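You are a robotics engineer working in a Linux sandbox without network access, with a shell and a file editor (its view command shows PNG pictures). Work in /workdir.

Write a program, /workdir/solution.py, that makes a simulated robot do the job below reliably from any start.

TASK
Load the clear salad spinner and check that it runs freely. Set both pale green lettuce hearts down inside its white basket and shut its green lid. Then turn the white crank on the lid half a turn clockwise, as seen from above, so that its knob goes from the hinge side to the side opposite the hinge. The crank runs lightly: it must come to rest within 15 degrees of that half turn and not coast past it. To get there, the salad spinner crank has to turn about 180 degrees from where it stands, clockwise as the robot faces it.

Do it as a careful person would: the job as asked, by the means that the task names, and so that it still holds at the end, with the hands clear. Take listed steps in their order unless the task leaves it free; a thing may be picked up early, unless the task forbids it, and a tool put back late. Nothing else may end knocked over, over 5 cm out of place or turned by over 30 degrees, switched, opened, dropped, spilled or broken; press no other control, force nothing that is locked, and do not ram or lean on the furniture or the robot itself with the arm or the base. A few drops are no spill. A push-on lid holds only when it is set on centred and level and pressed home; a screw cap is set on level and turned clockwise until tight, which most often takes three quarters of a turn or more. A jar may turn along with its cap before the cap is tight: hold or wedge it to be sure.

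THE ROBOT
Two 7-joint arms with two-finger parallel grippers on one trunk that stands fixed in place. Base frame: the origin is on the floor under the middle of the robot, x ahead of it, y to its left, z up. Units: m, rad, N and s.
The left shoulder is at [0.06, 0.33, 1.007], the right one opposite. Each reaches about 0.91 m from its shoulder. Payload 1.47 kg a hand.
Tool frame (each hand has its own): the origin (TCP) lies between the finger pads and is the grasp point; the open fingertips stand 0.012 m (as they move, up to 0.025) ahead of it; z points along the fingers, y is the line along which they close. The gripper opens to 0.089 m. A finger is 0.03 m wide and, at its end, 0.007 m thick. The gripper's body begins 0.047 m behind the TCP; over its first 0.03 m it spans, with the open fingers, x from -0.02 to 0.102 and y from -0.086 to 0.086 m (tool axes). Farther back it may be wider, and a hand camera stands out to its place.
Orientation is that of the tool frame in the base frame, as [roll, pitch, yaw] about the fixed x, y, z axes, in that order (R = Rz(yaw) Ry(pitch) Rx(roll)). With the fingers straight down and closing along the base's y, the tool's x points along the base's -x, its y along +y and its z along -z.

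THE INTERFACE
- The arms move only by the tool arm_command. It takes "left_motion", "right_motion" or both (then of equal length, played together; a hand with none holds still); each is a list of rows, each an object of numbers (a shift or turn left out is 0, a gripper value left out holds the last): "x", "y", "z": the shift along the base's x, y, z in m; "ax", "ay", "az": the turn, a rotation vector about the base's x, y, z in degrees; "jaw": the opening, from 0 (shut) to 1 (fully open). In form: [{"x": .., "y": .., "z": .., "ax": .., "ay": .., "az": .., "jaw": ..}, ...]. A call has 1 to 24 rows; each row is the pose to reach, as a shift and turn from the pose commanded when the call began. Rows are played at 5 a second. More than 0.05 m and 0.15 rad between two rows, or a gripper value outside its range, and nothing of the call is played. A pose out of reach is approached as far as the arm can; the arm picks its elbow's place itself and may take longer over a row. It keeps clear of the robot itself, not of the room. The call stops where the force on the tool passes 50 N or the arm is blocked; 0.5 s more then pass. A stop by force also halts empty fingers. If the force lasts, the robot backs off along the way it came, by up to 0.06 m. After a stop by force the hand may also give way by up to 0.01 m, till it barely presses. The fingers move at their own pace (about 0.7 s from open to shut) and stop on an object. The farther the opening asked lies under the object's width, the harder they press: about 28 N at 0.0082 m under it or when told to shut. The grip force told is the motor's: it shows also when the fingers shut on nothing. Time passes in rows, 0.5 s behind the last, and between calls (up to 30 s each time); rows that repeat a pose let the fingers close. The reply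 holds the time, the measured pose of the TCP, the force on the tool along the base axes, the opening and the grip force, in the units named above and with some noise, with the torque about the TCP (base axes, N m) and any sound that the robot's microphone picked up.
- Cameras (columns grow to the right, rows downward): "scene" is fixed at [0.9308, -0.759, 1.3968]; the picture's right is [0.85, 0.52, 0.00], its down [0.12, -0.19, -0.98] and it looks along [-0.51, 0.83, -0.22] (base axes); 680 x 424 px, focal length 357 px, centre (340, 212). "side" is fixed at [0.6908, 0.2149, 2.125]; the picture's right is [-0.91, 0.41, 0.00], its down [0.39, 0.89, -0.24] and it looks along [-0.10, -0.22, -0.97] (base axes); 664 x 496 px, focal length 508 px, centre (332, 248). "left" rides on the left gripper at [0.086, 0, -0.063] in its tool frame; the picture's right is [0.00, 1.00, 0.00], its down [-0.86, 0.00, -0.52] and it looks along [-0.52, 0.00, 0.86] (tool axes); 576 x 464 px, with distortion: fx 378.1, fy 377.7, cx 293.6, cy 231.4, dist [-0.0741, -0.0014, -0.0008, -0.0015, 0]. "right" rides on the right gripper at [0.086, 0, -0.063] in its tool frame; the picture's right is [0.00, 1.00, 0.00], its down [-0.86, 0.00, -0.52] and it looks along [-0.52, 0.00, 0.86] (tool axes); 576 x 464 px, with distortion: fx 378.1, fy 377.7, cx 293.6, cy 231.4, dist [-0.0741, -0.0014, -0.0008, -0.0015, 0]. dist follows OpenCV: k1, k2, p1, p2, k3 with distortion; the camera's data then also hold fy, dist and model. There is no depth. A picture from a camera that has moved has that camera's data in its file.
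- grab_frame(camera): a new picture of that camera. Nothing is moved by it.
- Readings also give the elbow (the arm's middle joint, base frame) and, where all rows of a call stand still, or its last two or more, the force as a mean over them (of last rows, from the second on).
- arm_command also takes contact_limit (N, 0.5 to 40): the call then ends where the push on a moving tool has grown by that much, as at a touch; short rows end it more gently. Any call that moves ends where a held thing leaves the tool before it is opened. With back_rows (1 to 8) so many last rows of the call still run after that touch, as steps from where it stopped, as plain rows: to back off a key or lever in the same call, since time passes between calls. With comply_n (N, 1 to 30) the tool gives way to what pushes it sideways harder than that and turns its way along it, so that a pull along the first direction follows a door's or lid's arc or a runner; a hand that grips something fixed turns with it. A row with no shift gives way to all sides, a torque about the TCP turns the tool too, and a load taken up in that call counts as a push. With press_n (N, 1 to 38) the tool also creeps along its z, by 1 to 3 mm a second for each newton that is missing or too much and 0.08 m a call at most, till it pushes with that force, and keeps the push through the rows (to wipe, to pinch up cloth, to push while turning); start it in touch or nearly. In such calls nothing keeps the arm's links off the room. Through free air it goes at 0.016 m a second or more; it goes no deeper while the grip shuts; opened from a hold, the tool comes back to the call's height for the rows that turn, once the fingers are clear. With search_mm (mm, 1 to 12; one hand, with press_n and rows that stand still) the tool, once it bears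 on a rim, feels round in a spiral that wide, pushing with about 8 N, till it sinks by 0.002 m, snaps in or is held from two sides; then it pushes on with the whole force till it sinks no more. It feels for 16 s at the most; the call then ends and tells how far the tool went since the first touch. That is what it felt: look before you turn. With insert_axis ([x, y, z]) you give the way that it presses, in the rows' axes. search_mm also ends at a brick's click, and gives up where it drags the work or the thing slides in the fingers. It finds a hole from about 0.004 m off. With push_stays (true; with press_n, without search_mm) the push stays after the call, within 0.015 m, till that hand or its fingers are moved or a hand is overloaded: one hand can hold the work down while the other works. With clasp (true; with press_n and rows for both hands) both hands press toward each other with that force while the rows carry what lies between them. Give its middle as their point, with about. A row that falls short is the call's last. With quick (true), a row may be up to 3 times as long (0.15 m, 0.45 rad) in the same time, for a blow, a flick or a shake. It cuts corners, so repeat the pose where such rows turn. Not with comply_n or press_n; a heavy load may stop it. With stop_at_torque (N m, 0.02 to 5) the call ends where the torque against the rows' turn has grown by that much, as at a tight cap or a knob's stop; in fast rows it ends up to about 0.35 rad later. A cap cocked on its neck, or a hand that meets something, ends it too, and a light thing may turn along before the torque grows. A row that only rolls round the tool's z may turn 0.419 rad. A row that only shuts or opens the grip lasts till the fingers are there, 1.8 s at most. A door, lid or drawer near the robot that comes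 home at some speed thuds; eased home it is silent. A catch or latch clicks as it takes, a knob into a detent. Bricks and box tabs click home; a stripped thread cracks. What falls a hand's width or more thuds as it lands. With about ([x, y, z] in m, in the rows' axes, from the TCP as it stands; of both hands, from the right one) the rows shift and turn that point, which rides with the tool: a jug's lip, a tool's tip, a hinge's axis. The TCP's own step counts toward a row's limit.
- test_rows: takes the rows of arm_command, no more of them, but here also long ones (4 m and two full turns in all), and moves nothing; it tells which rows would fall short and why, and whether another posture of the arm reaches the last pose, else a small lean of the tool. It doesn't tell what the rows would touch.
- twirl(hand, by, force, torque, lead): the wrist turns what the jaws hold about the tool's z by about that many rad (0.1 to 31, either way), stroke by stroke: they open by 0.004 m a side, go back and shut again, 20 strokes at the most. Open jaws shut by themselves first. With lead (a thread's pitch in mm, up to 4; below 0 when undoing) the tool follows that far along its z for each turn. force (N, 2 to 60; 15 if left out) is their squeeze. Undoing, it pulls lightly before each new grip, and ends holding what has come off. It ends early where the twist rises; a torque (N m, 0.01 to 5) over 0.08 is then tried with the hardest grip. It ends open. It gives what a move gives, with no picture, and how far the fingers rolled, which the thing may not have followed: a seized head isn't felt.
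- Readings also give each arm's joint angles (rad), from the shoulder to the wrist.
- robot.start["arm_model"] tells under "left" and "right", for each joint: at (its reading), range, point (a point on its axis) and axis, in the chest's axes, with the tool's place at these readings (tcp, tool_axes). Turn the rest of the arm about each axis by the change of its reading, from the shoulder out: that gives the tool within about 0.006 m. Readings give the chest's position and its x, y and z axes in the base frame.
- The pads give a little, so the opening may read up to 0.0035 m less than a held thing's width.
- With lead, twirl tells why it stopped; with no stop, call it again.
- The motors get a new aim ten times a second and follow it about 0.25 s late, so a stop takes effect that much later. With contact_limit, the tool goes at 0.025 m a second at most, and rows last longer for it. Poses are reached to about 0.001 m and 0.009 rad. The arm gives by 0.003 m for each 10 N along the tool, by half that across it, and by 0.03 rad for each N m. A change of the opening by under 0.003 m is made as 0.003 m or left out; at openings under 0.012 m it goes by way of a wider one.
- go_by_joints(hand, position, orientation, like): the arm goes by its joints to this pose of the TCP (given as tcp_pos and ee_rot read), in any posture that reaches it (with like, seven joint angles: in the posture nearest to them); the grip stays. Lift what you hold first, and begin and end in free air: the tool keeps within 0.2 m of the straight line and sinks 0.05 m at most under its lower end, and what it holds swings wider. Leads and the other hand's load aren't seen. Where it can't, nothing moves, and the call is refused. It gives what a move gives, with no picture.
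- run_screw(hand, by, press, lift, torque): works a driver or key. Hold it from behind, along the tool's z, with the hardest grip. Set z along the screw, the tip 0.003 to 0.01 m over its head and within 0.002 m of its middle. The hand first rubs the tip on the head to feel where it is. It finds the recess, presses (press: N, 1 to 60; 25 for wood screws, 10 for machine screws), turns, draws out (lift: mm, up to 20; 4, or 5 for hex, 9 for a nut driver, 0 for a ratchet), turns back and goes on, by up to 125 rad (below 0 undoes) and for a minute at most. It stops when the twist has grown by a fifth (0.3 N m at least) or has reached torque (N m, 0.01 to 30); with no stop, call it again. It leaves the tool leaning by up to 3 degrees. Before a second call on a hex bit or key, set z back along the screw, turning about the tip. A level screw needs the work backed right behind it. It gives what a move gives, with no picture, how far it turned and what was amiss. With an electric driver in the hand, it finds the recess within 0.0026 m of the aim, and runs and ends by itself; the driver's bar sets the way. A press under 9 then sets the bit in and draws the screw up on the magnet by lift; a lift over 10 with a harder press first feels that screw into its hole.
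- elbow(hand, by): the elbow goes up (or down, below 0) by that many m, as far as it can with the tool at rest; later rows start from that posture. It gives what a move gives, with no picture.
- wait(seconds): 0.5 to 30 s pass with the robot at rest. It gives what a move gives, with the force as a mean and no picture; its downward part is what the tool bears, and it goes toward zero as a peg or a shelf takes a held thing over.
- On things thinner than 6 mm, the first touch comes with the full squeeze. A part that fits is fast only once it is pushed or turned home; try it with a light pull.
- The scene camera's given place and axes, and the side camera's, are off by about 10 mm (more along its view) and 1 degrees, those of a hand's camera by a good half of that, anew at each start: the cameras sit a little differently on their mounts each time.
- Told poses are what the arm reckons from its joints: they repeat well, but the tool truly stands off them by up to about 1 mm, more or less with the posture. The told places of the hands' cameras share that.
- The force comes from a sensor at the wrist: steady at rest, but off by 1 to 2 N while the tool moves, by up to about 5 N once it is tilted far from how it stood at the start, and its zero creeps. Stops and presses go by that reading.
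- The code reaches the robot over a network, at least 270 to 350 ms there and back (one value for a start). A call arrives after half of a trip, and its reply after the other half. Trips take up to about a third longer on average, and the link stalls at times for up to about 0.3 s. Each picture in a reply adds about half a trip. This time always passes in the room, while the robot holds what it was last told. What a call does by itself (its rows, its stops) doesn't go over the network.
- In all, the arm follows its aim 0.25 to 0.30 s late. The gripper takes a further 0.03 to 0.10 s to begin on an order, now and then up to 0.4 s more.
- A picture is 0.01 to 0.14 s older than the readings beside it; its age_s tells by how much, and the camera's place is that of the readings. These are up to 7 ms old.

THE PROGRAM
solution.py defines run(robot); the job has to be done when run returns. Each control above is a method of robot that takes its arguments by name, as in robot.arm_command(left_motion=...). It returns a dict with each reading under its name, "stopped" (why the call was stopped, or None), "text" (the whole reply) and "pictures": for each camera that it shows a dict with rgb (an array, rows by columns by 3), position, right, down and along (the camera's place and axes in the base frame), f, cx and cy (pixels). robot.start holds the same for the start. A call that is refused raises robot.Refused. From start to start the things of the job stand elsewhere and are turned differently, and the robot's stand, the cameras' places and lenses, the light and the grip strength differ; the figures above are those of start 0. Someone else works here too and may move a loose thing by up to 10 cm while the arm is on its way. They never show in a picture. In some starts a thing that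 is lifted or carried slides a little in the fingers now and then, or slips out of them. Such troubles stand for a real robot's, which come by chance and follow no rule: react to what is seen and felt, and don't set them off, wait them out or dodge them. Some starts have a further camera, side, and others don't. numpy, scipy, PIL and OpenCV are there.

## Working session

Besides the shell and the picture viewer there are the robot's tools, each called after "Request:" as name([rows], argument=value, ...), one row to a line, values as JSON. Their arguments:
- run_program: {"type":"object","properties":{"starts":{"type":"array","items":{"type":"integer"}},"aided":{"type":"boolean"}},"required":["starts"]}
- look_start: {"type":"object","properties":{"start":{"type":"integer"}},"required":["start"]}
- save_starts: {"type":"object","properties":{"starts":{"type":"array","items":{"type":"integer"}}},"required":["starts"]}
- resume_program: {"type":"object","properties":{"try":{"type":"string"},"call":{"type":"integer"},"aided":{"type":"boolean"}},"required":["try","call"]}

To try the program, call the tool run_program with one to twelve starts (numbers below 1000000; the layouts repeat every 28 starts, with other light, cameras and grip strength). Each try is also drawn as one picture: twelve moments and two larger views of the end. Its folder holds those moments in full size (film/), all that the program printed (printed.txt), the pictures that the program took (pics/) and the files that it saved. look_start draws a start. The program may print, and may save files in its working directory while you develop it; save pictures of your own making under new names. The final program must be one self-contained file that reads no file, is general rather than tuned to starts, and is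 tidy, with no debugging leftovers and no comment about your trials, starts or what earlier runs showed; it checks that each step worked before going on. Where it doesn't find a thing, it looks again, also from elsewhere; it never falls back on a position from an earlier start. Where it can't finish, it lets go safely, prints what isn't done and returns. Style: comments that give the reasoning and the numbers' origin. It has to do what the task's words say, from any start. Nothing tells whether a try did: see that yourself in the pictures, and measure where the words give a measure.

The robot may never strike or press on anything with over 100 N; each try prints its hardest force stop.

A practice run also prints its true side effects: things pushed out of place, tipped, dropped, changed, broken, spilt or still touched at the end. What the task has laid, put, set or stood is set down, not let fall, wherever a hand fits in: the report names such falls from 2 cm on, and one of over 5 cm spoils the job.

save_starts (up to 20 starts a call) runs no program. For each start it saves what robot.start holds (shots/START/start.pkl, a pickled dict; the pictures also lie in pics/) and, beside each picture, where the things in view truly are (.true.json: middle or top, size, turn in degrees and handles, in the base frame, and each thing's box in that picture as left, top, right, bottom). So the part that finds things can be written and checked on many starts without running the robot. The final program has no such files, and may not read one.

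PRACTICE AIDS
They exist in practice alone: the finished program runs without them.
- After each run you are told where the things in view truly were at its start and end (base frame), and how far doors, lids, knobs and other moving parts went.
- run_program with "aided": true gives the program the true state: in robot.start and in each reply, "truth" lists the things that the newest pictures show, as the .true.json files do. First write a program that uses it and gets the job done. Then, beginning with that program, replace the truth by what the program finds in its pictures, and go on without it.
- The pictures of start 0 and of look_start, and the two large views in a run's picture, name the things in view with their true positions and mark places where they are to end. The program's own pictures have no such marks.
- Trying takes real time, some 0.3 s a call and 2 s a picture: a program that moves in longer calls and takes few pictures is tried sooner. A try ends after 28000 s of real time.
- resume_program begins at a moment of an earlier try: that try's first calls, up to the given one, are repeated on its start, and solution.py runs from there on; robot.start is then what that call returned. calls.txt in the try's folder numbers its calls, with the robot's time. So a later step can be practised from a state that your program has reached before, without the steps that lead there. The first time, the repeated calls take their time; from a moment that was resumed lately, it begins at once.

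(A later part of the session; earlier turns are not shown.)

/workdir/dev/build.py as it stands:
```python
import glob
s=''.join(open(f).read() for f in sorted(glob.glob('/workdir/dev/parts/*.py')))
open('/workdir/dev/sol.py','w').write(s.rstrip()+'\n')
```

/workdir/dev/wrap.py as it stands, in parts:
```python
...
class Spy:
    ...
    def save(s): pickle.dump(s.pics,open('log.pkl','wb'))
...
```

```bash
cd /workdir; sed -n 900,1220p solution.py
```

```text
            out = arm.outward(middle)
            heading = out + wrap(narrow + turn + flip - out)
            poses = np.array([make_pose(middle, heading, p, s) for p, s in zip(pitch, side)])
            fingers = axes_of(poses)[:, :, 2]
            # The tips go past the heart's middle by the depth, or less where they would come within 4 mm of its floor.
            poses[:, :3] += fingers * (depth - tip_length(opening))
            low = (placed(tips, poses)[..., 2] - tips[:, 3]).min(1) - (heart.centre[2] - HEART_RADIUS)
            short = np.maximum(0.004 - low, 0) / -fingers[:, 2]
            poses[:, :3] -= fingers * short[:, None]
            if arm.spare(poses).max() < 0.008:
                continue
            for ways in (-fingers, way_out(poses)):
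                stages = [poses + np.c_[ways * lift, 0 * ways] for lift in np.linspace(0, rise, 5)]
                gap = np.min([clearance(spinner.distance, balls, stage) for stage in stages], 0)
                crowd = np.minimum(lacking(clearance(clutter.distance, balls, np.vstack(stages)), 0.015), 6)
                # The basket is best entered with the camera on the far side and some 20 degrees of pitch.
                cost = (15 * lacking(gap, wanted) + 0.25 * crowd.reshape(5, -1).sum(0) + (turn / 15) ** 2
                        + 0.1 * lacking(clearance(to_others, tips, poses), 0.004) + (wedge / 0.008) ** 2
                        + (short / 0.005) ** 2 + (side / 16) ** 2 + ((pitch - 12) / 25) ** 2
                        + ((heading - out) / 140) ** 2 + 2 * np.linalg.norm(middle - arm.shoulder))
                for bad in failed:
                    if np.linalg.norm((bad[:3] - middle)[:2]) < 0.016:
                        cost += 6 * np.exp(-(((poses - bad)[:, 3:] / 15) ** 2).sum(1))
                reach = np.minimum(arm.spare(poses), arm.spare(stages[-1]))
                fit = (gap > 0.002) & (short < depth - 0.001) & (reach > 0.008)
                for i in np.nonzero(fit)[0][np.argsort(cost[fit])[:2]]:
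                    load = np.c_[(body - poses[i, :3]) @ axes_of(poses[i]), np.full(3, HEART_RADIUS)]
                    options.append((cost[i], Grasp(arm, poses[i], stages[-1][i], opening, load,
                                                   pitch[i], side[i], in_basket)))
    return [grasp for _, grasp in sorted(options, key=lambda option: option[0])]


def lifted(grasp):
    """Where a heart is raised to before it moves sideways: within the basket, just clear of the floor."""
    return grasp.pose + (grasp.hover - grasp.pose) * (0.25 if grasp.in_basket else 1)


def plan_setting_down(grasp, others, spinner, failed):
    """Shafts of poses, top to bottom, that rest the held heart on the basket's floor; the best first."""
    arm, load = grasp.arm, grasp.load
    balls = hand_balls(grasp.opening - 0.004)
    out = arm.outward(spinner.centre)
    spots = np.array([(x, y, 0) for x, y in itertools.product(np.arange(-0.045, 0.046, 0.0075), repeat=2)
                      if np.hypot(x, y) < 0.046])
    headings = grasp.pose[5] + np.arange(-45, 46, 15) if grasp.in_basket else out + np.arange(-135, 136, 15)
    turns = np.array(list(itertools.product(headings, range(-20, 41, 5), range(-24, 25, 6))))
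    bases = np.array([make_pose(np.zeros(3), *turn) for turn in turns])
    held = placed(load, bases)
    bases[:, :3] = spinner.centre - held[:, 1]
    bases[:, 2] += FLOOR_HEIGHT + HEART_RADIUS + held[:, 1, 2] - held[..., 2].min(1)
    # The heart should arrive as level as it lay, so that it has nowhere to fall when let go, and by a short way.
    effort = ((turns[:, 1] - grasp.pitch) / 20) ** 2 + ((turns[:, 2] - grasp.side) / 30) ** 2 + (turns[:, 2] / 25) ** 2
    effort += ((turns[:, 0] - grasp.pose[5]) / 120) ** 2 + 1000 * (arm.spare(bases) < 0)
    order = np.argsort(effort)[:250]
    poses = (bases[order, None] + np.c_[spots, 0 * spots]).reshape(-1, 6)
    cost = np.repeat(effort[order], len(spots))
    gap = clearance(spinner.distance, balls, poses)
    fit = (gap > 0.001) & (arm.spare(poses) > 0.008)
    poses, cost, gap = poses[fit], cost[fit], gap[fit]
    held = placed(load, poses)
    wall = BOWL_SECTION[1][0] - HEART_RADIUS - np.linalg.norm((held - spinner.centre)[..., :2], axis=2).max(1)
    cost += 8 * lacking(gap, 0.01) + 2 * lacking(wall, 0.004)
    if others:
        cost += 0.3 * lacking(clearance(to_hearts(others), np.vstack([load, balls[balls[:, 2] > -0.03]]), poses), 0.004)
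    else:
        # Two hearts fit side by side when the first lies 0.035 m off the middle.
        aside = np.abs(np.einsum('ni,ni->n', (held[:, 1] - spinner.centre) * [1, 1, 0], axes_of(poses)[:, :, 1]))
        cost += 6 * lacking(aside, 0.04)
    for bad in failed:
        cost += 6 * np.exp(-(((poses - bad) / [0.015, 0.015, 1, 20, 20, 30]) ** 2).sum(1))
    for i in np.argsort(cost)[:60]:
        # Straight up, leaning as the reach demands, till the heart is 0.03 m over the rim.
        shaft = np.array([lean_to_reach(arm, shifted(poses[i], lift * UP), 0.008) for lift in np.linspace(0.14, 0, 6)])
        steps = in_steps([*shaft, shaft[-2], lifted(grasp)] if grasp.in_basket else shaft, 0.01)
        if (arm.spare(steps).min() > 0.004
                and clearance(spinner.distance, balls, steps).min() > min(0.005, gap[i]) - 0.001):
            yield shaft


def plan_strokes(arms, spinner, start, turn):
    """(arm, poses, opening) that take the knob from its heading through this turn, the most upright first.

    The jaws are a loose cage, one finger ahead of the knob and one behind.  They needn't be square
    to its way: 25 degrees off at either end saves 50 degrees of the wrist's roll.
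    """
    engaged = 0.02  # how far the fingers reach down the 0.036 m knob
    options = []
    shares = np.linspace(0, 1, int(abs(turn) / 6) + 2)
    for arm, skew, offset in itertools.product(arms, (0, 12, 25), (-360, -180, 0, 180, 360)):
        skew = min(skew, abs(turn) / 2)
        headings = start + offset + turn * shares + np.sign(turn) * skew * (1 - 2 * shares)

        def cage(knobs):
            places = [spinner.knob(knob, KNOB_TOP - engaged / 2) for knob in knobs]
            poses = [lean_to_reach(arm, make_pose(place, h), 0.02) for place, h in zip(places, headings)]
            return np.array([backed(pose, tip_length(0.035) - engaged / 2) for pose in poses])
        poses = cage(start + turn * shares)
        # A cage that leans sideways takes up more of its own opening.
        tilts = np.abs(axes_of(poses)[:, 2, 1])
        needed = KNOB_WIDTH * np.sqrt(1 - tilts ** 2) + (engaged + 0.004) * tilts
        opening = needed.max() + 0.006
        lag = np.degrees((opening - needed[-1]) / 2 / np.cos(np.radians(skew)) / CRANK_RADIUS)
        poses = cage(start + (turn + np.sign(turn) * lag) * shares)
        gap = clearance(spinner.to_lid, hand_balls(opening + 0.02), poses).min()
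        if arm.spare(poses).min() > 0.008 and gap > 0.008 and tilts.max() < 0.5:
            wound = np.abs(poses[:, 5] - arm.outward(spinner.centre)).max()
            options.append((tilts.max() + 0.002 * skew + 0.002 * wound, (arm, poses, opening)))
    return [stroke for _, stroke in sorted(options, key=lambda option: option[0])]


# ---------------------------------------------------------------- the job

class Job:
    """The three steps in their order; each is checked, and tried afresh after trouble."""

    def __init__(self, robot):
        self.robot = robot
        self.room = Room()
        self.arms = [Arm(robot, self.room, hand) for hand in HANDS]
        self.spinner = self.clutter = None
        self.outside = []  # hearts on the counter, as last seen
        self.inside = []  # hearts in the basket
        self.laid = 0  # how many of those were set down by hand
        self.last_laid = None  # the middle of the latest one
        self.unsure = False  # whether the basket may hold something else by now
        self.failed = []  # poses at which the hand met something
        self.turned = 0.0  # the crank's turn so far, degrees clockwise from the hinge
        self.undone = ['set both lettuce hearts down in the basket', 'shut the lid', 'turn the crank']

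    def run(self):
        self.survey()
        for step, words in zip((self.load, self.shut_lid, self.turn_crank), list(self.undone)):
            try:
                step()
                self.undone.remove(words)
            except (Trouble, self.robot.Refused) as trouble:
                # A heart that fell in and can't be taken again is no reason to leave the rest undone.
                if step != self.load or len(self.inside) < 2:
                    raise
                print(f'A heart stays as it fell into the basket: {trouble}.')

    def retrying(self, attempt, tries):
        """Repeat an attempt until it tells that its step is done, or the same trouble comes three times running."""
        troubles = []
        for _ in range(tries):
            try:
                if attempt():
                    return
                troubles = []
            except (Trouble, self.robot.Refused) as trouble:
                troubles.append(str(trouble))
                if troubles[-3:] == [str(trouble)] * 3 and not isinstance(trouble, Slip):
                    raise
                print('Trying again:', trouble)
                self.withdraw()
        raise Trouble('it took too many tries')

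    # Moving about

    def nearest(self, place):
        return min(self.arms, key=lambda arm: np.linalg.norm(place - arm.shoulder))

    def travel(self, arm, goal, opening=None, load=None, **options):
        """Go to a pose through free air, with the other arm out of the way."""
        self.make_way(arm)
        self.steer(arm, goal, opening, load, **options)

    def make_way(self, arm):
        for other in self.arms:
            if other is not arm:
                self.park(other)

    def steer(self, arm, goal, opening=None, load=None, **options):
        balls = hand_balls(arm.reading('width'))
        balls = np.vstack([balls] + [more for more in (load, opening and hand_balls(opening)) if np.ndim(more)])
        for route in plan_route(arm, goal, balls, self.spinner, self.clutter)[:6]:
            if arm.can_follow(route):
                return arm.go(route, opening, **options)
        raise Trouble(f'the {arm.hand} arm found no way to a pose')

    def park(self, arm):
        """Bring the arm home, and into its plain posture if its shoulder or wrist has turned over on the way."""
        if np.abs(arm.pose - arm.home)[:3].max() > 0.01 or np.abs(arm.pose - arm.home)[3:].max() > 5:
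            try:
                if self.spinner is None:
                    arm.go([arm.home])
                else:
                    self.steer(arm, arm.home)
            except Trouble:
                # Joint moves swing wide, so first get as far up and back as this posture allows.
                with contextlib.suppress(Trouble):
                    arm.follow([np.r_[arm.home[:3], arm.pose[3:]]])
                arm.unwind()
        joints = arm.reading('joint angles')
        if joints[1] > 0 or abs(joints[2]) > 1.3 or abs(joints[4]) > 1.3 or joints[5] < 0.3:
            with contextlib.suppress(self.robot.Refused):
                arm.unwind()

    def withdraw(self):
        """Take both hands home."""
        for arm in self.arms:
            self.park(arm)

    def back_out(self, arm, by=0.05):
        """After trouble close to things, leave the way the fingers point."""
        with contextlib.suppress(Trouble):
            arm.follow([backed(arm.pose, by)], step=0.02)

    # Looking

    def survey(self):
        """Look over the counter, from farther out and round if the spinner or a heart is still missing."""
        # Offsets from the shoulder (ahead, outward), heading (outward) and pitch of each look, 0.45 m over the counter.
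        rounds = ([(0.24, 0.09, 45, 50), (0.39, 0.03, -5, 50), (0.36, -0.11, -40, 65)],
                  [(0.1, 0.22, 90, 45), (0.3, 0.22, 30, 55), (0.45, 0.1, 10, 65), (0.42, -0.1, -20, 45)])
        views = []
        if not self.room.views:
            for arm in self.arms:
                self.room.add(View(self.room, arm.hand, self.robot.start['pictures'][arm.hand], arm.reading('width')))
                # Unroll the wrist while the fingers still hang down.
                arm.go([make_pose(arm.home[:3] - 0.02 * UP, np.clip(arm.pose[5], -90, 90)), arm.home])
        for looks in rounds:
            for arm in self.arms:
                for ahead, aside, heading, pitch in looks:
                    pose = make_pose(arm.shoulder + [ahead, aside * arm.side, 0.353], heading * arm.side, pitch)
                    if self.spinner is None:
                        arm.go([pose], FULL_OPENING)
                    elif clearance(self.spinner.distance, hand_balls(FULL_OPENING), pose)[0] > 0.03:
                        self.travel(arm, pose, FULL_OPENING)
                    views.append(arm.look())
                self.park(arm)
            self.spinner = search_spinner(self.room, views) or self.spinner
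            if self.spinner is not None:
                self.clutter = Clutter(self.room)
                self.clutter.carve(self.room.views, self.spinner)
                self.outside = [heart for heart in gather_hearts(views, self.spinner)
                                if np.linalg.norm(heart.centre - self.nearest(heart.centre).shoulder) < ARM_REACH]
                if len(self.outside) + len(self.inside) >= 2:
                    return
        if self.spinner is None:
            raise Trouble('the open salad spinner was not found')

    def look_down(self, arm, target, height, keep=()):
        self.travel(arm, plan_view(arm, target, height, self.spinner, self.clutter, keep), FULL_OPENING)
        return arm.look()

    def look_at_lid(self, arm, angles):
        """Measure the spinner anew from before its lid; returns the picture."""
        for turn, pitch, away in ((0, 0, 0.36), (20, -8, 0.42), (-20, -8, 0.42)):
            target = self.spinner.with_lid_at(angles[0]).on_lid([0.135, 0, 0])
            pose = make_pose(target, self.spinner.hinge + turn - 15 * arm.side, 40 + 0.55 * angles[0] + pitch)
            pose = shifted(pose, -axes_of(pose) @ (CAMERA_PLACE + away * CAMERA_AXES[:, 2]))
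            self.travel(arm, lean_to_reach(arm, pose), FULL_OPENING)
            view = arm.look()
            if self.track(view, angles):
                return view
        raise Trouble('the spinner was not found again')

    def track(self, view, angles):
        found = track_spinner(self.spinner, view, angles)
        self.spinner = found or self.spinner
        return found is not None

    def look_in_basket(self, arm):
        floor = self.spinner.centre + FLOOR_HEIGHT * UP
        self.inside = hearts_in_basket(self.look_down(arm, floor, 0.3, floor + ring(0.06, 4)), self.spinner)

    # The lettuce

    def load(self):
        self.retrying(self.load_one, 12)

    def load_one(self):
        """Set one more heart down in the basket: one from the counter, or one that slipped and fell in."""
        self.look_at_lid(self.nearest((self.outside or [self.spinner])[0].centre), [self.spinner.angle])
        if self.unsure:
            self.take_stock()
        if self.laid == 2:
            return True
        if len(self.inside) == self.laid and not self.outside:
            self.survey()
            if not self.outside:
                raise Trouble('a lettuce heart was not found')
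        self.unsure = True
        loose = sorted(self.inside, key=lambda heart: self.laid and np.linalg.norm(heart.centre - self.last_laid))
        grasp, shaft = self.wedge_round(loose[self.laid:]) if loose[self.laid:] else self.reach_for(self.outside.pop(0))
        self.carry(grasp, shaft)
        self.laid += 1
        self.last_laid = placed(grasp.load, shaft[-1])[0, 1]
        self.look_in_basket(grasp.arm)
        if len(self.inside) < self.laid:
            raise Trouble('the heart is not seen in the basket')
        self.last_laid = closest(self.inside, self.last_laid).centre
        self.unsure = False
        return self.laid == 2

    def take_stock(self):
        """After trouble, see what lies in the basket."""
        self.look_in_basket(self.nearest(self.spinner.centre))
        self.laid = min(self.laid, len(self.inside))
        # A falling heart can knock the other aside; then there is no telling which was set down.
        if len(self.inside) == 2 and self.laid == 1:
            if sum(np.linalg.norm(heart.centre - self.last_laid) < 0.012 for heart in self.inside) != 1:
                self.laid = 0

    def choose(self, heart):
        """The best grasp on a heart that the arm can follow all the way, with its shaft into the basket."""
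        others = [other for other in self.inside if other is not heart]
        for grasp in plan_grasps(self.arms, heart, others + self.outside, self.spinner, self.clutter, self.failed)[:12]:
            self.make_way(grasp.arm)
            if grasp.arm.can_follow([grasp.hover, grasp.pose]):
                for shaft in itertools.islice(plan_setting_down(grasp, others, self.spinner, self.failed), 3):
                    if grasp.arm.can_follow([grasp.hover, *shaft]):
                        return grasp, shaft
        return None

    def wedge_round(self, hearts):
        """Work the open fingers down round one of these hearts in the basket; what lies in their way gives."""
        plan = next(filter(None, map(self.choose, sorted(hearts, key=lambda heart: -heart.area))), None)
        if plan is None:
            raise Trouble('no grasp reaches the heart')
```

```bash
cd /workdir; sed -n 1220,1520p solution.py
```

```text
            raise Trouble('no grasp reaches the heart')
        grasp = plan[0]
        self.failed.append(grasp.pose)
        self.travel(grasp.arm, grasp.hover, grasp.opening)
        grasp.arm.follow([grasp.pose], contact_limit=6, step=0.01)
        return plan

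    def reach_for(self, heart):
        """Put the open fingers round a heart on the counter, following it if it is moved meanwhile."""
        for attempt in range(4):
            view = self.look_down(self.nearest(heart.centre), heart.centre, 0.27, heart.centre + ring(0.04, 4))
            self.clutter.carve([view], self.spinner)
            seen = closest(hearts_on_counter(view, self.spinner), heart.centre)
            if seen is None or np.linalg.norm(seen.centre - heart.centre) > 0.16:
                raise Trouble('a heart is no longer where it was')
            moved, heart = np.linalg.norm(seen.centre - heart.centre), seen
            if moved > 0.03:
                continue
            plan = self.choose(heart)
            if plan is None:
                raise Trouble('no grasp reaches the heart')
            grasp = plan[0]
            arm = grasp.arm
            self.travel(arm, grasp.hover, grasp.opening)
            # A heart that lay still since the last attempt needs no further looks, which its brown spot can upset.
            settled = attempt > 0 and moved < 0.003
            if not (settled or self.still_there(arm, heart)):
                continue
            touched = arm.follow([grasp.pose], contact_limit=2.5, step=0.01)
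            # A touch within 6 mm of the goal still leaves the pads on the heart's middle.
            short = np.linalg.norm((arm.pose - grasp.pose)[:3])
            if touched:
                arm.go([backed(arm.pose, 0.003)])
            if short < 0.006 and (settled or self.still_there(arm, heart)):
                return plan
            if short >= 0.006:
                self.failed.append(grasp.pose)
            aside = self.draw_clear(arm, heart) if 0.006 <= short < HEART_RADIUS else np.zeros(3)
            arm.go([shifted(grasp.hover, aside)], step=0.02)
        raise Trouble('the fingers did not get round the heart')

    def draw_clear(self, arm, heart):
        """A finger has landed on something low beside the heart: slide the heart, caged, toward its freer side."""
        def room(way):
            spots = heart.centre + np.outer((0.03, 0.045, 0.06), way) - 0.01 * UP
            return np.minimum(self.clutter.distance(spots), self.spinner.distance(spots)).sum()
        across, start = toward(heading_of(axes_of(arm.pose)[:, 1])), arm.pose
        way = max((across, -across), key=room)
        # The finger's 0.008 m to the heart, and then enough for a finger to pass behind it.
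        arm.follow([shifted(start, 0.03 * way)], contact_limit=2.5, step=0.003)
        arm.go([shifted(arm.pose, -0.004 * way)])
        return (arm.pose - start)[:3]

    def still_there(self, arm, heart):
        """Whether a new picture shows lettuce within the heart's outline, as far as the fingers let it be seen."""
        view = arm.look(learn=False)
        spots = heart.centre + 0.75 * (heart.outline - heart.centre)
        share = view.sample(lettuce_mask(view, self.spinner), spots)[view.sample(view.clear, spots)]
        return len(share) > 0 and share.mean() > 0.6  # sheen and shade take up to a third

    def squeeze(self, arm):
        """Close on the heart with about 6 N: over ten times its weight, and under the 7 N that dent soft food."""
        stiffness = 2400  # N/m, of the gripper and the lettuce together
        step = 0.0031  # just over the least that the gripper makes
        opening = arm.reading('width')
        while opening > 0.031:  # no heart is narrower
            opening -= step
            force = arm.grip(opening)
            if 0.7 < force < 4.5:
                # A whole further step would press too hard; a finer one has to start from a step wider.
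                arm.jaw(opening + step)
                opening -= (6 - force) / stiffness
                force = arm.grip(opening)
            if force > 3.5:
                return
        raise Trouble('the fingers closed on no heart')

    def hold(self, arm):
        if arm.reading('gripper_force') < 1:
            raise Slip('the heart slipped out of the fingers')

    def carry(self, grasp, shaft):
        """Take the heart, lower it until the basket bears it, and let go."""
        arm = grasp.arm
        retreat = [grasp.hover]
        try:
            self.squeeze(arm)
            arm.go([lifted(grasp)], step=0.02)
            self.hold(arm)
            if grasp.in_basket:
                arm.go([shaft[-2]], step=0.015)
            else:
                retreat = []
                self.travel(arm, shaft[0], load=grasp.load, step=0.03)
            retreat = shaft[::-1]
            self.hold(arm)
            below = [pose for pose in shaft if pose[2] < arm.pose[2] - 0.01]
            # The last 0.012 m and as much again slowly, since a stop takes effect 0.25 s late.
            if not arm.follow([*below[:-1], shifted(shaft[-1], 0.012 * UP)], contact_limit=2, step=0.01):
                arm.follow([shifted(shaft[-1], -0.012 * UP)], contact_limit=2, step=0.002)
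            self.hold(arm)
            # Any higher than half a heart, and the hand has met the bowl; a heart on the other one may stay there.
            if arm.pose[2] - shaft[-1][2] > 0.02 and not grasp.in_basket:
                self.failed.append(shaft[-1])
                raise Trouble('the heart met something above the floor of the basket')
        except (Trouble, self.robot.Refused):
            if arm.reading('gripper_force') > 1 and not grasp.in_basket:
                self.rise(arm, retreat)
                self.put_back(grasp)
                retreat = [grasp.hover]
            raise
        finally:
            arm.jaw(min(arm.reading('width') + 0.01, grasp.opening))
            self.rise(arm, retreat)

    def rise(self, arm, poses):
        """Go up through those of the poses that lie above the hand."""
        above = [pose for pose in poses if pose[2] > arm.pose[2] + 0.005]
        if above:
            arm.go(above, step=0.015)

    def put_back(self, grasp):
        """Set a heart that is still held down where it came from or, with no way there, on what lies under it."""
        arm, goal = grasp.arm, grasp.pose
        try:
            self.travel(arm, grasp.hover, load=grasp.load, step=0.03)
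        except Slip:
            raise
        except Trouble:
            goal = np.r_[arm.pose[:2], goal[2], arm.pose[3:]]
        arm.follow([shifted(goal, -0.005 * UP)], contact_limit=2, step=0.01)

    # The lid

    def shut_lid(self):
        self.retrying(self.work_lid, 8)

    def work_lid(self):
        """Do the next part of shutting, going by the angle at which the lid is seen."""
        arm = self.nearest(self.spinner.centre)
        view = self.look_at_lid(arm, [self.spinner.angle, *range(0, 101, 10)])
        try:
            if self.spinner.angle > 70:
                self.pull_lid(arm, view)
            elif self.spinner.angle > 8:
                self.lower_lid(arm, view)
            else:
                return self.press_lid(arm)
        except Trouble:
            arm.jaw(0.076)
            self.back_out(arm, 0.06)
            raise
        return False

    def pull_lid(self, arm, view):
        """Grip the tab across its width and draw the lid over to 60 degrees, where the hinge's friction holds it.

        The tab's faces can't be reached while it stands upright.  The hand turns along with the lid,
        since a tab that has to twist between the pads works its way out.
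        """
        def stroke(pitch):
            return np.array([backed(make_pose(self.spinner.with_lid_at(angle).on_lid([TAB_END - 0.006, 0, 0.002]),
                                              self.spinner.hinge, pitch + 0.65 * (self.spinner.angle - angle)), 0.004)
                             for angle in np.linspace(self.spinner.angle, 60, 11)])
        # The lowest pitch in reach keeps the wrist from bending backward.
        pitch = next((p for p in range(70, 121, 5) if arm.spare(stroke(p)).min() > 0.012), 120)
        self.travel(arm, backed(stroke(pitch)[0], 0.12), 0.08)
        self.confirm_lid(arm, view)
        poses = stroke(pitch)
        arm.go([backed(poses[0], 0.05)])
        arm.go([poses[0]], contact_limit=4, step=0.01)
        if arm.jaw(TAB_WIDTH - 0.003) < 3:
            raise Trouble('the fingers closed on no tab')
        arm.go(poses[1:])
        self.spinner = self.spinner.with_lid_at(60)
        arm.jaw(0.076)
        arm.go([backed(poses[-1], 0.09)], step=0.02)

    def confirm_lid(self, arm, wide):
        """Check from close by that the tab is where the wide picture had it, and refine that with both."""
        close, before = arm.look(learn=False), self.spinner
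        seen = track_spinner(before, close, [before.angle])
        if seen and np.linalg.norm(seen.on_lid([TAB_END, 0, 0]) - before.on_lid([TAB_END, 0, 0])) > 0.015:
            self.spinner = seen
            raise Trouble('the spinner has moved')
        # Alone, the close picture shows too little of the lid to tell which way it faces.
        self.spinner = fit_spinner(self.room, [wide, close], [before.state]) or before

    def lower_lid(self, arm, view):
        """Cage the tab loosely by its faces and ease the lid down onto its catch.

        The upper finger pushes at first; below about 35 degrees the lid would fall, and rests on the lower one.
        With a pitch of 58 degrees the tab stays within 32 degrees of the fingers all the way,
        where it takes up 0.021 m of the 0.03 m opening.
        """
        side = min((1, -1), key=lambda s: abs(self.spinner.hinge + 90 * s - arm.outward(self.spinner.centre)))

        def cage(angle):
            place = self.spinner.with_lid_at(angle).on_lid([TAB_END - 0.006, 0, 0.002])
            return backed(make_pose(place, self.spinner.hinge + 90 * side, 0, -58 * side), 0.016)
        self.travel(arm, backed(cage(self.spinner.angle), 0.1), 0.06)
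        self.confirm_lid(arm, view)
        arm.go([cage(self.spinner.angle)], contact_limit=4, step=0.01)
        arm.jaw(0.03)
        # The catch bears the lid at 2.5 degrees.
        arm.go([cage(angle) for angle in np.arange(self.spinner.angle - 3, 8, -3)] + [cage(8)])
        arm.go([cage(3)], step=0.005)
        self.spinner = self.spinner.with_lid_at(2.5)
        arm.jaw(0.055)
        arm.go([backed(cage(3), 0.08)], step=0.02)

    def press_lid(self, arm):
        """Press the lid through its catch, no harder than it takes.

        The spot is 0.1 m from the middle: near the catch, yet over the bowl's foot so that nothing tips.
        """
        spot = self.spinner.centre - 0.1 * toward(self.spinner.hinge) + LID_TOP * UP
        pose = lean_to_reach(arm, make_pose(spot + 0.07 * UP, arm.outward(spot)), 0.012)
        axes = axes_of(pose)
        # The TCP's place when the lowest corner of the shut fingertips meets the shut lid.
        seated = backed(np.r_[spot + 0.015 * abs(axes[2, 0]) * UP, pose[3:]], tip_length(0))
        above, near = shifted(seated, 0.04 * UP), shifted(seated, 0.018 * UP)
        self.travel(arm, above, 0.0)

        def feel():
            arm.follow([near], contact_limit=3, step=0.01)
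            arm.follow([shifted(seated, -0.008 * UP)], contact_limit=3, step=0.002)
            return arm.pose[2] - seated[2]
        rise = feel()
        for force in (12, 24, 36):
            # The catch's 0.012 m and up to a millimetre of give for each newton, so slowly that the stop comes in time.
            depth = 0.012 + 0.001 * force
            arm.command([{'z': -depth * row / 20} for row in range(1, 25)], arm.pose[5], contact_limit=force)
            # A lid that only rests on its catch stands 0.01 m higher at this spot.
            rise = feel()
            if rise < 0.005:
                break
        arm.go([above], step=0.02)
        if abs(rise) > 0.005:
            raise Trouble('the lid did not go home')
        self.spinner = self.spinner.with_lid_at(0)
        return True

    # The crank

    def turn_crank(self):
        self.retrying(self.work_crank, 10)

    def work_crank(self):
        """Measure how far the crank has come; if that isn't half a turn, move it on."""
        arm = self.nearest(self.spinner.centre)
        for height, back in ((0.3, 0.02), (0.34, 0.06)):
            middle = self.spinner.centre + LID_TOP * UP - back * toward(self.spinner.hinge)
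            view = self.look_down(arm, middle, height)
            knob = find_knob(self.spinner, view) if self.track(view, [0]) else None
            if knob is not None:
                break
        else:
            self.look_at_lid(arm, [0])
            raise Trouble("the crank's knob was not found")
        # Counted from the hinge, so that it holds even if the bowl has turned on the counter.
        self.turned += wrap(self.spinner.hinge - knob - self.turned)
        if abs(self.turned - 180) < 5:
            return True
        # Clockwise from above, headings fall.  Aim a degree short rather than past the mark.
        for share in (1, 0.5, 0.25):
            turn = -(179 - self.turned) * share
            for arm, poses, opening in plan_strokes(self.arms, self.spinner, knob, turn)[:6]:
                above = lean_to_reach(arm, shifted(poses[0], 0.06 * way_out(poses[0])), 0.01)
                self.make_way(arm)
                if arm.can_follow([above, *poses]):
                    self.stroke(arm, above, poses, opening)
                    self.turned -= turn
                    return False
        raise Trouble('no stroke reaches the knob')

    def stroke(self, arm, above, poses, opening):
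        self.travel(arm, above, opening + 0.02)
        try:
            arm.go([poses[0]], contact_limit=3, step=0.01)
            arm.jaw(opening)
            # At 15 degrees a second the basket's friction stops the crank as soon as the push ends.
            arm.go(poses[1:], step=0.0033, contact_limit=10)
        finally:
            arm.jaw(opening + 0.02)
            with contextlib.suppress(Trouble):
                arm.follow([lean_to_reach(arm, shifted(arm.pose, 0.06 * way_out(arm.pose)), 0.01)], step=0.02)


def run(robot):
    job = Job(robot)
    try:
        job.run()
    except (Trouble, robot.Refused) as trouble:
        print(f'Stopped: {trouble}.')
    try:
        job.withdraw()
    except (Trouble, robot.Refused) as trouble:
        print(f'The hands could not be taken home: {trouble}.')
    print(f'Not done: {"; ".join(job.undone)}.' if job.undone else
          'Done: both hearts are in the basket, the lid is shut and the crank has made half a turn.')
```

```bash
cd /workdir; python dev/build.py; cp dev/dropsolution.py solution.py; tail -1 solution.py; awk 'length>120{print FILENAME": "FNR": "length}' dev/parts/*.py
```

```text
DIST=(0.03,0.1)
dev/parts/60_plan.py: 80: 122
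```

Request:
run_program(starts=[3,8,12,17])

```text
start 3: the program ran to its end; ended at 320 s after 179 calls; force stops 0; side effects: lettuce heart was dropped, not set down; picture: runs/034_start3/film.png
truly, at the start (base frame, m): lettuce heart middle [0.376, 0.557, 0.932], turned 26.0 degrees; salad spinner basket inside top [0.495, 0.424, 0.926], turned -45.0 degrees; lettuce heart middle [0.684, 0.123, 0.93], turned 27.0 degrees; salad spinner lid middle [0.589, 0.518, 1.172], turned to 90.0 degrees (shut 0.0, open 100.0); salad spinner crank middle [0.607, 0.536, 1.137], turned to -90.0 degrees (shut 0.0, open 360.0); salad spinner basket middle [0.495, 0.424, 0.958], turned to -0.0 degrees (shut 0.0, open 360.0); salad spinner middle [0.499, 0.429, 0.975], turned -45.0 degrees
truly, at the end (base frame, m): lettuce heart middle [0.508, 0.46, 0.946], turned -51.0 degrees; salad spinner basket inside top [0.495, 0.424, 0.926], turned -114.0 degrees; lettuce heart middle [0.452, 0.446, 0.945], turned -108.0 degrees; salad spinner lid middle [0.589, 0.518, 1.172], turned to 90.1 degrees (shut 0.0, open 100.0); salad spinner crank middle [0.607, 0.536, 1.137], turned to -90.0 degrees (shut 0.0, open 360.0); salad spinner basket middle [0.495, 0.424, 0.958], turned to -291.3 degrees (shut 0.0, open 360.0); salad spinner middle [0.499, 0.429, 0.975], turned -45.0 degrees
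truly, parts that move: salad spinner lid turns from 0 (shut) to 100 (open) degrees: 90 at the start, 90 to 90.1 on the way, 90.1 at the end; salad spinner crank turns from 0 (shut) to 360 (open) degrees: -90 at the start, -90 to -90 on the way, -90 at the end; salad spinner basket turns from 0 (shut) to 360 (open) degrees: -0 at the start, -291.3 to 1.1 on the way, -291.3 at the end; coffee mill crank turns from 0 (shut) to 360 (open) degrees: 0 at the start, 0 to 0 on the way, 0 at the end; coffee mill drawer slides from 0 (shut) to 75 (open) mm: 0 at the start, 0 to 0 on the way, 0 at the end; peninsula top drawer slides from 0 (shut) to 408 (open) mm: 0 at the start, 0 to 0 on the way, 0 at the end; peninsula third drawer slides from 0 (shut) to 408 (open) mm: 0 at the start, 0 to 0 on the way, 0 at the end; dumpling press lever turns from 0 (shut) to 105 (open) degrees: 105 at the start, 105 to 105 on the way, 105 at the end
Trying again: dev drop
Trying again: dev drop
Trying again: the fingers closed on no heart
Trying again: the fingers closed on no heart
A heart stays as it fell into the basket: the fingers closed on no heart.
Not done: set both lettuce hearts down in the basket.

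start 8: the program ran to its end; ended at 310 s after 175 calls; force stops 0; side effects: none; picture: runs/034_start8/film.png
truly, at the start (base frame, m): lettuce heart middle [0.618, 0.408, 0.932], turned -4.0 degrees; salad spinner basket inside top [0.65, 0.05, 0.926], turned -90.0 degrees; lettuce heart middle [0.73, -0.423, 0.93], turned 86.0 degrees; salad spinner lid middle [0.782, 0.05, 1.172], turned to 90.0 degrees (shut 0.0, open 100.0); salad spinner crank middle [0.808, 0.05, 1.137], turned to -90.0 degrees (shut 0.0, open 360.0)
truly, at the end (base frame, m): lettuce heart middle [0.637, 0.024, 0.948], turned -133.0 degrees; salad spinner basket inside top [0.65, 0.05, 0.926], turned -85.0 degrees; lettuce heart middle [0.652, 0.085, 0.945], turned 18.0 degrees; salad spinner lid middle [0.783, 0.05, 1.172], turned to 90.2 degrees (shut 0.0, open 100.0); salad spinner crank middle [0.808, 0.05, 1.136], turned to -90.0 degrees (shut 0.0, open 360.0)
truly, parts that move: salad spinner lid turns from 0 (shut) to 100 (open) degrees: 90 at the start, 90 to 90.2 on the way, 90.2 at the end; salad spinner crank turns from 0 (shut) to 360 (open) degrees: -90 at the start, -90 to -90 on the way, -90 at the end; salad spinner basket turns from 0 (shut) to 360 (open) degrees: -0 at the start, -12.1 to -0 on the way, -4.7 at the end; coffee mill crank turns from 0 (shut) to 360 (open) degrees: 0 at the start, 0 to 0 on the way, 0 at the end; nutcracker lever turns from 0 (shut) to 105 (open) degrees: 105 at the start, 105 to 105 on the way, 105 at the end; coffee mill drawer slides from 0 (shut) to 75 (open) mm: 0 at the start, 0 to 0 on the way, 0 at the end; peninsula top drawer slides from 0 (shut) to 408 (open) mm: 0 at the start, 0 to 0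 on the way, 0 at the end; dumpling press lever turns from 0 (shut) to 105 (open) degrees: 105 at the start, 105 to 105 on the way, 105 at the end
Trying again: dev drop
Trying again: dev drop
Done: both hearts are in the basket, the lid is shut and the crank has made half a turn.

start 12: the program ran to its end; ended at 316 s after 176 calls; force stops 0; side effects: none; picture: runs/034_start12/film.png
truly, at the start (base frame, m): lettuce heart middle [0.664, 0.388, 0.932], turned 170.0 degrees; salad spinner basket inside top [0.65, 0.0, 0.926], turned -90.0 degrees; lettuce heart middle [0.641, -0.485, 0.93], turned 119.0 degrees; salad spinner lid middle [0.782, 0.0, 1.172], turned to 90.0 degrees (shut 0.0, open 100.0); salad spinner crank middle [0.808, 0.0, 1.137], turned to -90.0 degrees (shut 0.0, open 360.0)
truly, at the end (base frame, m): lettuce heart middle [0.636, -0.036, 0.938], turned -139.0 degrees; salad spinner basket inside top [0.65, 0.0, 0.926], turned -95.0 degrees; lettuce heart middle [0.639, 0.031, 0.946], turned 166.0 degrees; salad spinner lid middle [0.783, 0.0, 1.172], turned to 90.0 degrees (shut 0.0, open 100.0); salad spinner crank middle [0.808, 0.0, 1.137], turned to -90.0 degrees (shut 0.0, open 360.0)
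truly, parts that move: salad spinner lid turns from 0 (shut) to 100 (open) degrees: 90 at the start, 90 to 90 on the way, 90 at the end; salad spinner crank turns from 0 (shut) to 360 (open) degrees: -90 at the start, -90 to -90 on the way, -90 at the end; salad spinner basket turns from 0 (shut) to 360 (open) degrees: -0 at the start, -0 to 5.2 on the way, 5.2 at the end; dumpling press lever turns from 0 (shut) to 105 (open) degrees: 105 at the start, 105 to 105 on the way, 105 at the end; peninsula top drawer slides from 0 (shut) to 408 (open) mm: 0 at the start, 0 to 0 on the way, 0 at the end; peninsula third drawer slides from 0 (shut) to 408 (open) mm: 0 at the start, 0 to 0 on the way, 0 at the end; coffee mill drawer slides from 0 (shut) to 75 (open) mm: 0 at the start, 0 to 0 on the way, 0 at the end; coffee mill crank turns from 0 (shut) to 360 (open) degrees: 0 at the start, 0 to 0 on the way, 0 at the end
Trying again: dev drop
Trying again: dev drop
Done: both hearts are in the basket, the lid is shut and the crank has made half a turn.

start 17: the program ran to its end; ended at 256 s after 137 calls; force stops 0; side effects: none; picture: runs/034_start17/film.png
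truly, at the start (base frame, m): lettuce heart middle [0.643, 0.451, 0.932], turned 155.0 degrees; salad spinner basket inside top [0.65, 0.0, 0.926], turned -90.0 degrees; lettuce heart middle [0.543, -0.344, 0.93], turned 55.0 degrees; salad spinner lid middle [0.782, 0.0, 1.172], turned to 90.0 degrees (shut 0.0, open 100.0); salad spinner crank middle [0.808, 0.0, 1.137], turned to -90.0 degrees (shut 0.0, open 360.0)
truly, at the end (base frame, m): lettuce heart middle [0.613, -0.016, 0.941], turned -141.0 degrees; salad spinner basket inside top [0.651, 0.001, 0.926], turned -92.0 degrees; lettuce heart middle [0.685, 0.02, 0.945], turned -100.0 degrees; salad spinner lid middle [0.784, 0.0, 1.172], turned to 90.1 degrees (shut 0.0, open 100.0); salad spinner crank middle [0.81, 0.0, 1.137], turned to -90.0 degrees (shut 0.0, open 360.0)
truly, parts that move: salad spinner lid turns from 0 (shut) to 100 (open) degrees: 90 at the start, 89.9 to 90.1 on the way, 90.1 at the end; salad spinner crank turns from 0 (shut) to 360 (open) degrees: -90 at the start, -90 to -90 on the way, -90 at the end; salad spinner basket turns from 0 (shut) to 360 (open) degrees: -0 at the start, -4.5 to 1.7 on the way, 1.6 at the end; coffee mill crank turns from 0 (shut) to 360 (open) degrees: 0 at the start, 0 to 0 on the way, 0 at the end; coffee mill drawer slides from 0 (shut) to 75 (open) mm: 0 at the start, 0 to 0 on the way, 0 at the end; peninsula top drawer slides from 0 (shut) to 408 (open) mm: 0 at the start, 0 to 0 on the way, 0 at the end; dumpling press lever turns from 0 (shut) to 105 (open) degrees: 105 at the start, 105 to 105 on the way, 105 at the end
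Trying again: dev drop
Trying again: dev drop
Done: both hearts are in the basket, the lid is shut and the crank has made half a turn.
```

```bash
cd /workdir; cat dev/lg.sh; ls runs/034_start3 runs/034_start3/pics | head -80; dev/lg.sh 034_start3 60 180 190
```

```text
#!/bin/bash
# lg.sh RUN FROM TO : compact log
grep -v "test every\| look " /workdir/runs/$1/log.txt | grep -v " arm . 1  t" | sed -e 's/array(//g; s/np.float64//g; s/  */ /g; s/the force on the tool changed.*/touch/; s/\(\.[0-9]\{4\}\)[0-9]*/\1/g' | cut -c1-${4:-190} | sed -n $2,$3p
runs/034_start3:
calls.txt
film
film.png
log.pkl
log.txt
pics
printed.txt
solution.py

runs/034_start3/pics:
000_left.json
000_left.png
000_right.json
000_right.png
000_scene.json
000_scene.png
000_side.json
000_side.png
008_left.json
008_left.png
011_left.json
011_left.png
013_left.json
013_left.png
017_right.json
017_right.png
020_right.json
020_right.png
022_right.json
022_right.png
027_left.json
027_left.png
031_left.json
031_left.png
037_left.json
037_left.png
040_left.json
040_left.png
059_left.json
059_left.png
062_left.json
062_left.png
091_left.json
091_left.png
094_left.json
094_left.png
098_left.json
098_left.png
103_left.json
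103_left.png
106_left.json
106_left.png
122_left.json
122_left.png
125_left.json
125_left.png
154_left.json
154_left.png
157_left.json
157_left.png
184_left.json
184_left.png
188_left.json
188_left.png
93 arm L 10 t 172.1 p [0.4717, 0.4713, 1.0994] F [-1.1, 1.0, -1.1] w 0.0718 0.0 e 1.28 q [0.3, -0.6, -0.5, 2.3, -0.5, 1.0, 0.5]
 # DEV DROP at 0.0499
96 arm L 9 t 176.6 p [0.3298, 0.3301, 1.3608] F [0.0, 2.3, -1.6] w 0.0624 0.1 e 1.22 q [0.5, -0.9, -0.1, 1.9, -0.3, 1.4, 0.3]
98 arm L 12 t 180.3 p [0.373, 0.3985, 1.2759] F [0.4, 4.2, -3.6] w 0.0885 0.1 e 1.14 q [-0.2, -1.3, 0.0, 2.8, -1.2, 0.3, 1.2]
 # track [ 0.4936 0.4265 43.9602 90.7819]
101 arm L 11 t 184.9 p [0.453, 0.4177, 1.1276] F [-0.2, 1.2, -1.2] w 0.0885 0.0 e 1.25 q [0.4, -0.8, -0.4, 2.3, -0.5, 1.0, 0.4]
 # inside [([0.4736, 0.3864, 0.948 ]), 0.0029), ([0.4632, 0.4329, 0.948 ]), 0.0027)]
 # grasp left [ 0.4743 0.3936 0.9607 -2.0906 -19.8904 -6. ] [ 0.4786 0.4344 1.0734 -2.0906 -19.8904 -6. ] 0.0694 0 -20
 # shaft [ 0.5203 0.4083 1.1067 14.2907 -7.5351 -6. ] [ 0.5203 0.4083 0.9667 14.2907 -7.5351 -6. ]
106 arm L 9 t 193.2 p [0.4789, 0.4354, 1.0737] F [1.3, 0.7, 0.7] w 0.0694 0.0 e 1.3 q [0.9, -0.1, -1.3, 1.8, 0.2, 1.6, -0.5]
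107 arm L 13 {'contact_limit': 6} t 197.6 p [0.4769, 0.4078, 1.0018] F [1.1, 0.3, 1.0] w 0.069 0.1 e 1.3 q [0.9, -0.2, -1.2, 2.0, 0.1, 1.3, -0.4] stopped in row 10 (left hand): touch
122 arm L 6 t 218.8 p [0.4791, 0.4344, 1.0736] F [0.8, 0.3, 0.9] w 0.0382 0.0 e 1.3 q [1.0, -0.1, -1.3, 1.8, 0.2, 1.5, -0.4]
124 arm L 9 t 221.9 p [0.3302, 0.3308, 1.3601] F [-0.2, 2.5, -1.8] w 0.0382 0.1 e 1.22 q [0.4, -0.9, -0.1, 1.9, -0.3, 1.4, 0.3]
126 arm L 12 t 225.7 p [0.3727, 0.3983, 1.2761] F [0.8, 4.1, -3.8] w 0.0889 0.0 e 1.13 q [-0.3, -1.3, 0.0, 2.8, -1.2, 0.3, 1.2]
 # track [ 0.4933 0.4266 43.8399 90.7888]
129 arm L 11 t 230.2 p [0.4536, 0.4167, 1.1273] F [-0.8, 0.8, -1.6] w 0.0889 0.0 e 1.25 q [0.4, -0.7, -0.4, 2.4, -0.5, 1.0, 0.4]
 # inside [([0.4642, 0.4091, 0.948 ]), 0.0028), ([0.5009, 0.3804, 0.948 ]), 0.0028)]
 # grasp left [ 0.4963 0.3868 0.9617 13.2614 -15.784 26. ] [ 0.4691 0.4192 1.0741 13.2614 -15.784 26. ] 0.0670 5 -20
 # shaft [ 0.5248 0.415 1.1057 18.7424 -4.21 26. ] [ 0.5248 0.415 0.9657 18.7424 -4.21 26. ]
134 arm L 6 t 238.2 p [0.4689, 0.4195, 1.0745] F [0.4, 1.0, 0.3] w 0.0667 0.0 e 1.29 q [0.6, -0.5, -0.8, 2.1, -0.0, 1.2, 0.3]
135 arm L 13 {'contact_limit': 6} t 243.1 p [0.4891, 0.3956, 0.9913] F [0.4, 0.7, 0.1] w 0.0667 0.2 e 1.29 q [0.6, -0.4, -0.8, 2.3, 0.0, 0.9, 0.2] stopped in row 11 (left hand): touch
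149 arm L 6 t 264.9 p [0.47, 0.4193, 1.0746] F [0.8, 0.6, -0.2] w 0.0386 0.1 e 1.28 q [0.6, -0.5, -0.8, 2.1, -0.0, 1.2, 0.3]
151 arm L 9 t 268.2 p [0.329, 0.33, 1.3598] F [0.2, 2.1, -2.0] w 0.0386 0.0 e 1.22 q [0.4, -0.9, -0.1, 1.9, -0.3, 1.4, 0.3]
153 arm L 12 t 271.9 p [0.373, 0.3983, 1.2753] F [0.6, 4.5, -4.1] w 0.0889 0.1 e 1.13 q [-0.3, -1.3, 0.0, 2.8, -1.2, 0.3, 1.2]
 # track [ 0.4932 0.4263 43.8814 90.9183]
156 arm L 11 t 276.4 p [0.4533, 0.4174, 1.1281] F [-0.5, 0.7, -1.5] w 0.0889 0.0 e 1.25 q [0.4, -0.7, -0.4, 2.3, -0.5, 1.0, 0.4]
 # inside [([0.5057, 0.3899, 0.948 ]), 0.0026), ([0.5404, 0.4224, 0.948 ]), 0.0030)]
 # grasp left [ 0.529 0.4194 0.9595 14.8887 7.7024 100. ] [ 0.4983 0.4035 1.0744 14.8887 7.7024 100. ] 0.0707 5 -16
 # shaft [ 0.4995 0.4587 1.1051 3.3041 15.814 100. ] [ 0.4995 0.4587 0.9651 3.3041 15.814 100. ]
161 arm L 14 t 285.8 p [0.4985, 0.4043, 1.0747] F [-0.5, 0.4, -0.7] w 0.071 0.1 e 1.3 q [0.1, -0.3, -0.2, 2.2, -0.2, 1.1, 1.7]
162 arm L 13 {'contact_limit': 6} t 291.5 p [0.5278, 0.4191, 0.9589] F [-0.4, 0.0, -0.6] w 0.071 0.0 e 1.3 q [0.0, -0.1, -0.2, 2.3, -0.2, 0.7, 1.7]
177 arm L 9 t 314.7 p [0.4982, 0.4027, 1.0743] F [-0.5, 0.2, -0.8] w 0.041 0.0 e 1.3 q [0.1, -0.3, -0.2, 2.2, -0.2, 1.1, 1.7]
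179 arm L 18 t 319.6 p [0.3304, 0.3307, 1.3599] F [0.5, 1.9, -2.1] w 0.041 0.1 e 1.22 q [0.6, -0.9, -0.1, 1.9, -0.4, 1.5, 0.3]
```

View /workdir/runs/034_start3/film.png

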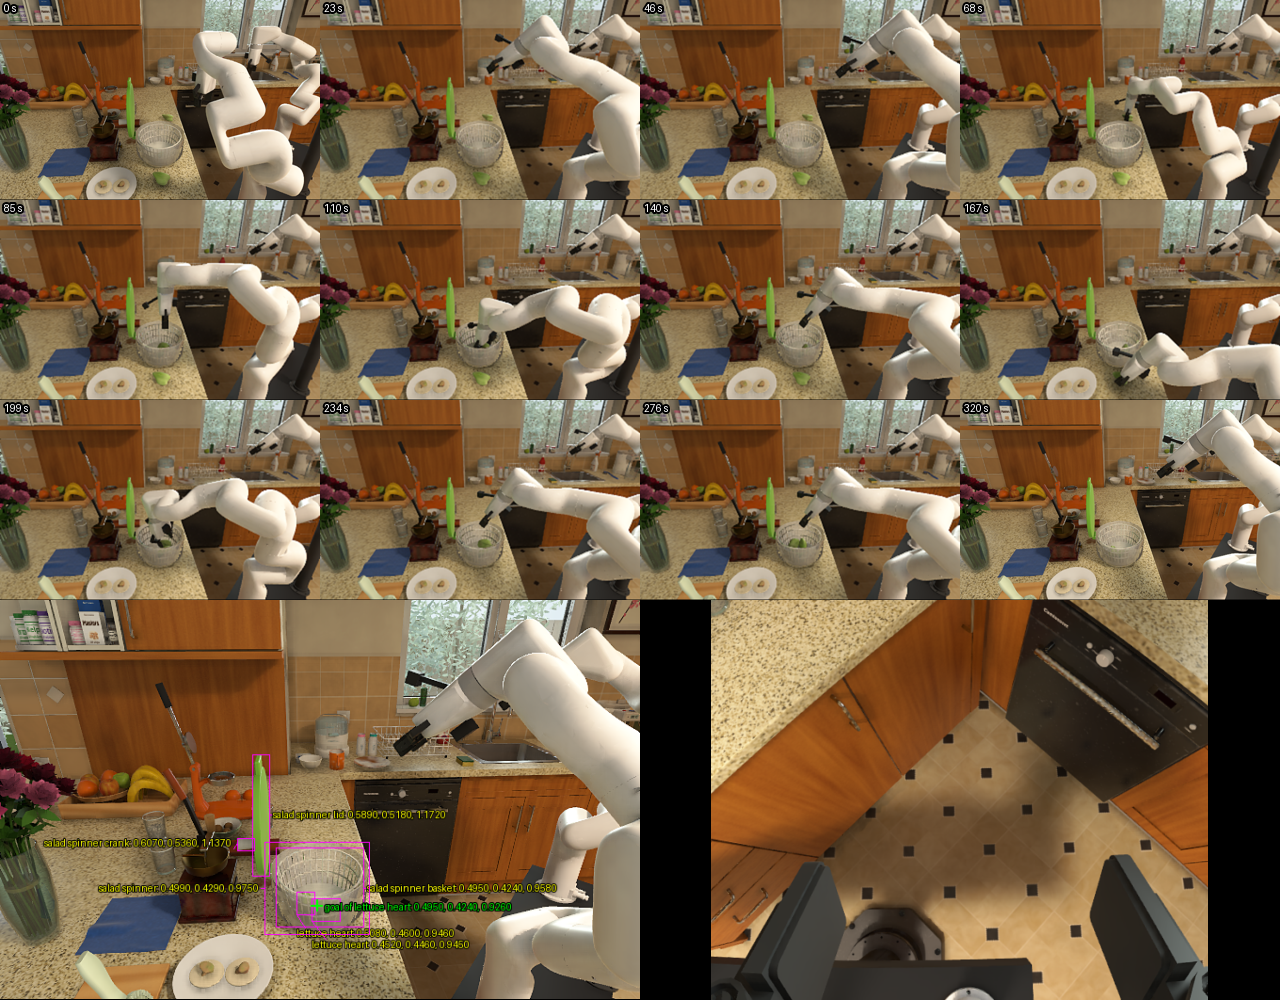

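```bash
cd /workdir; cat dev/montage.py | head -30; cat runs/034_start3/calls.txt | sed -n 85,200p | cut -c1-120 | grep -n "grab" ; python - <<'E'
from PIL import Image
ims=[Image.open(f'/workdir/runs/034_start3/pics/{n}_left.png') for n in ('062','094','125','157','188')]
W,H=ims[0].size
m=Image.new('RGB',(W*3,H*2))
for i,im in enumerate(ims): m.paste(im,((i%3)*W,(i//3)*H))
m.save('/workdir/view/d3.png')
E
```

```text
import pickle, sys, numpy as np, cv2
def load(s): return pickle.load(open(f'/workdir/shots/{s}/start.pkl','rb'))
def mont(imgs, cols, size, labels=None):
    ims=[]
    for i,im in enumerate(imgs):
        im=cv2.resize(im,size,interpolation=cv2.INTER_AREA if im.shape[1]>size[0] else cv2.INTER_CUBIC).copy()
        if labels: cv2.putText(im,str(labels[i]),(5,20),0,0.7,(255,0,255),2)
        ims.append(im)
    while len(ims)%cols: ims.append(np.zeros_like(ims[0]))
    return np.vstack([np.hstack(ims[i:i+cols]) for i in range(0,len(ims),cols)])
if __name__=='__main__':
    cam=sys.argv[1]; a,b=int(sys.argv[2]),int(sys.argv[3])
    ss=list(range(a,b))
    m=mont([load(s)['pictures'][cam]['rgb'] for s in ss],3,(660,450),ss)
    cv2.imwrite(f'/workdir/view/{cam}_{a}.png',m[...,::-1])
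1:85 158.6 s grab_frame
15:99 180.7 s grab_frame
18:102 185.2 s grab_frame
43:127 226.0 s grab_frame
46:130 230.5 s grab_frame
70:154 272.3 s grab_frame
73:157 276.8 s grab_frame
```

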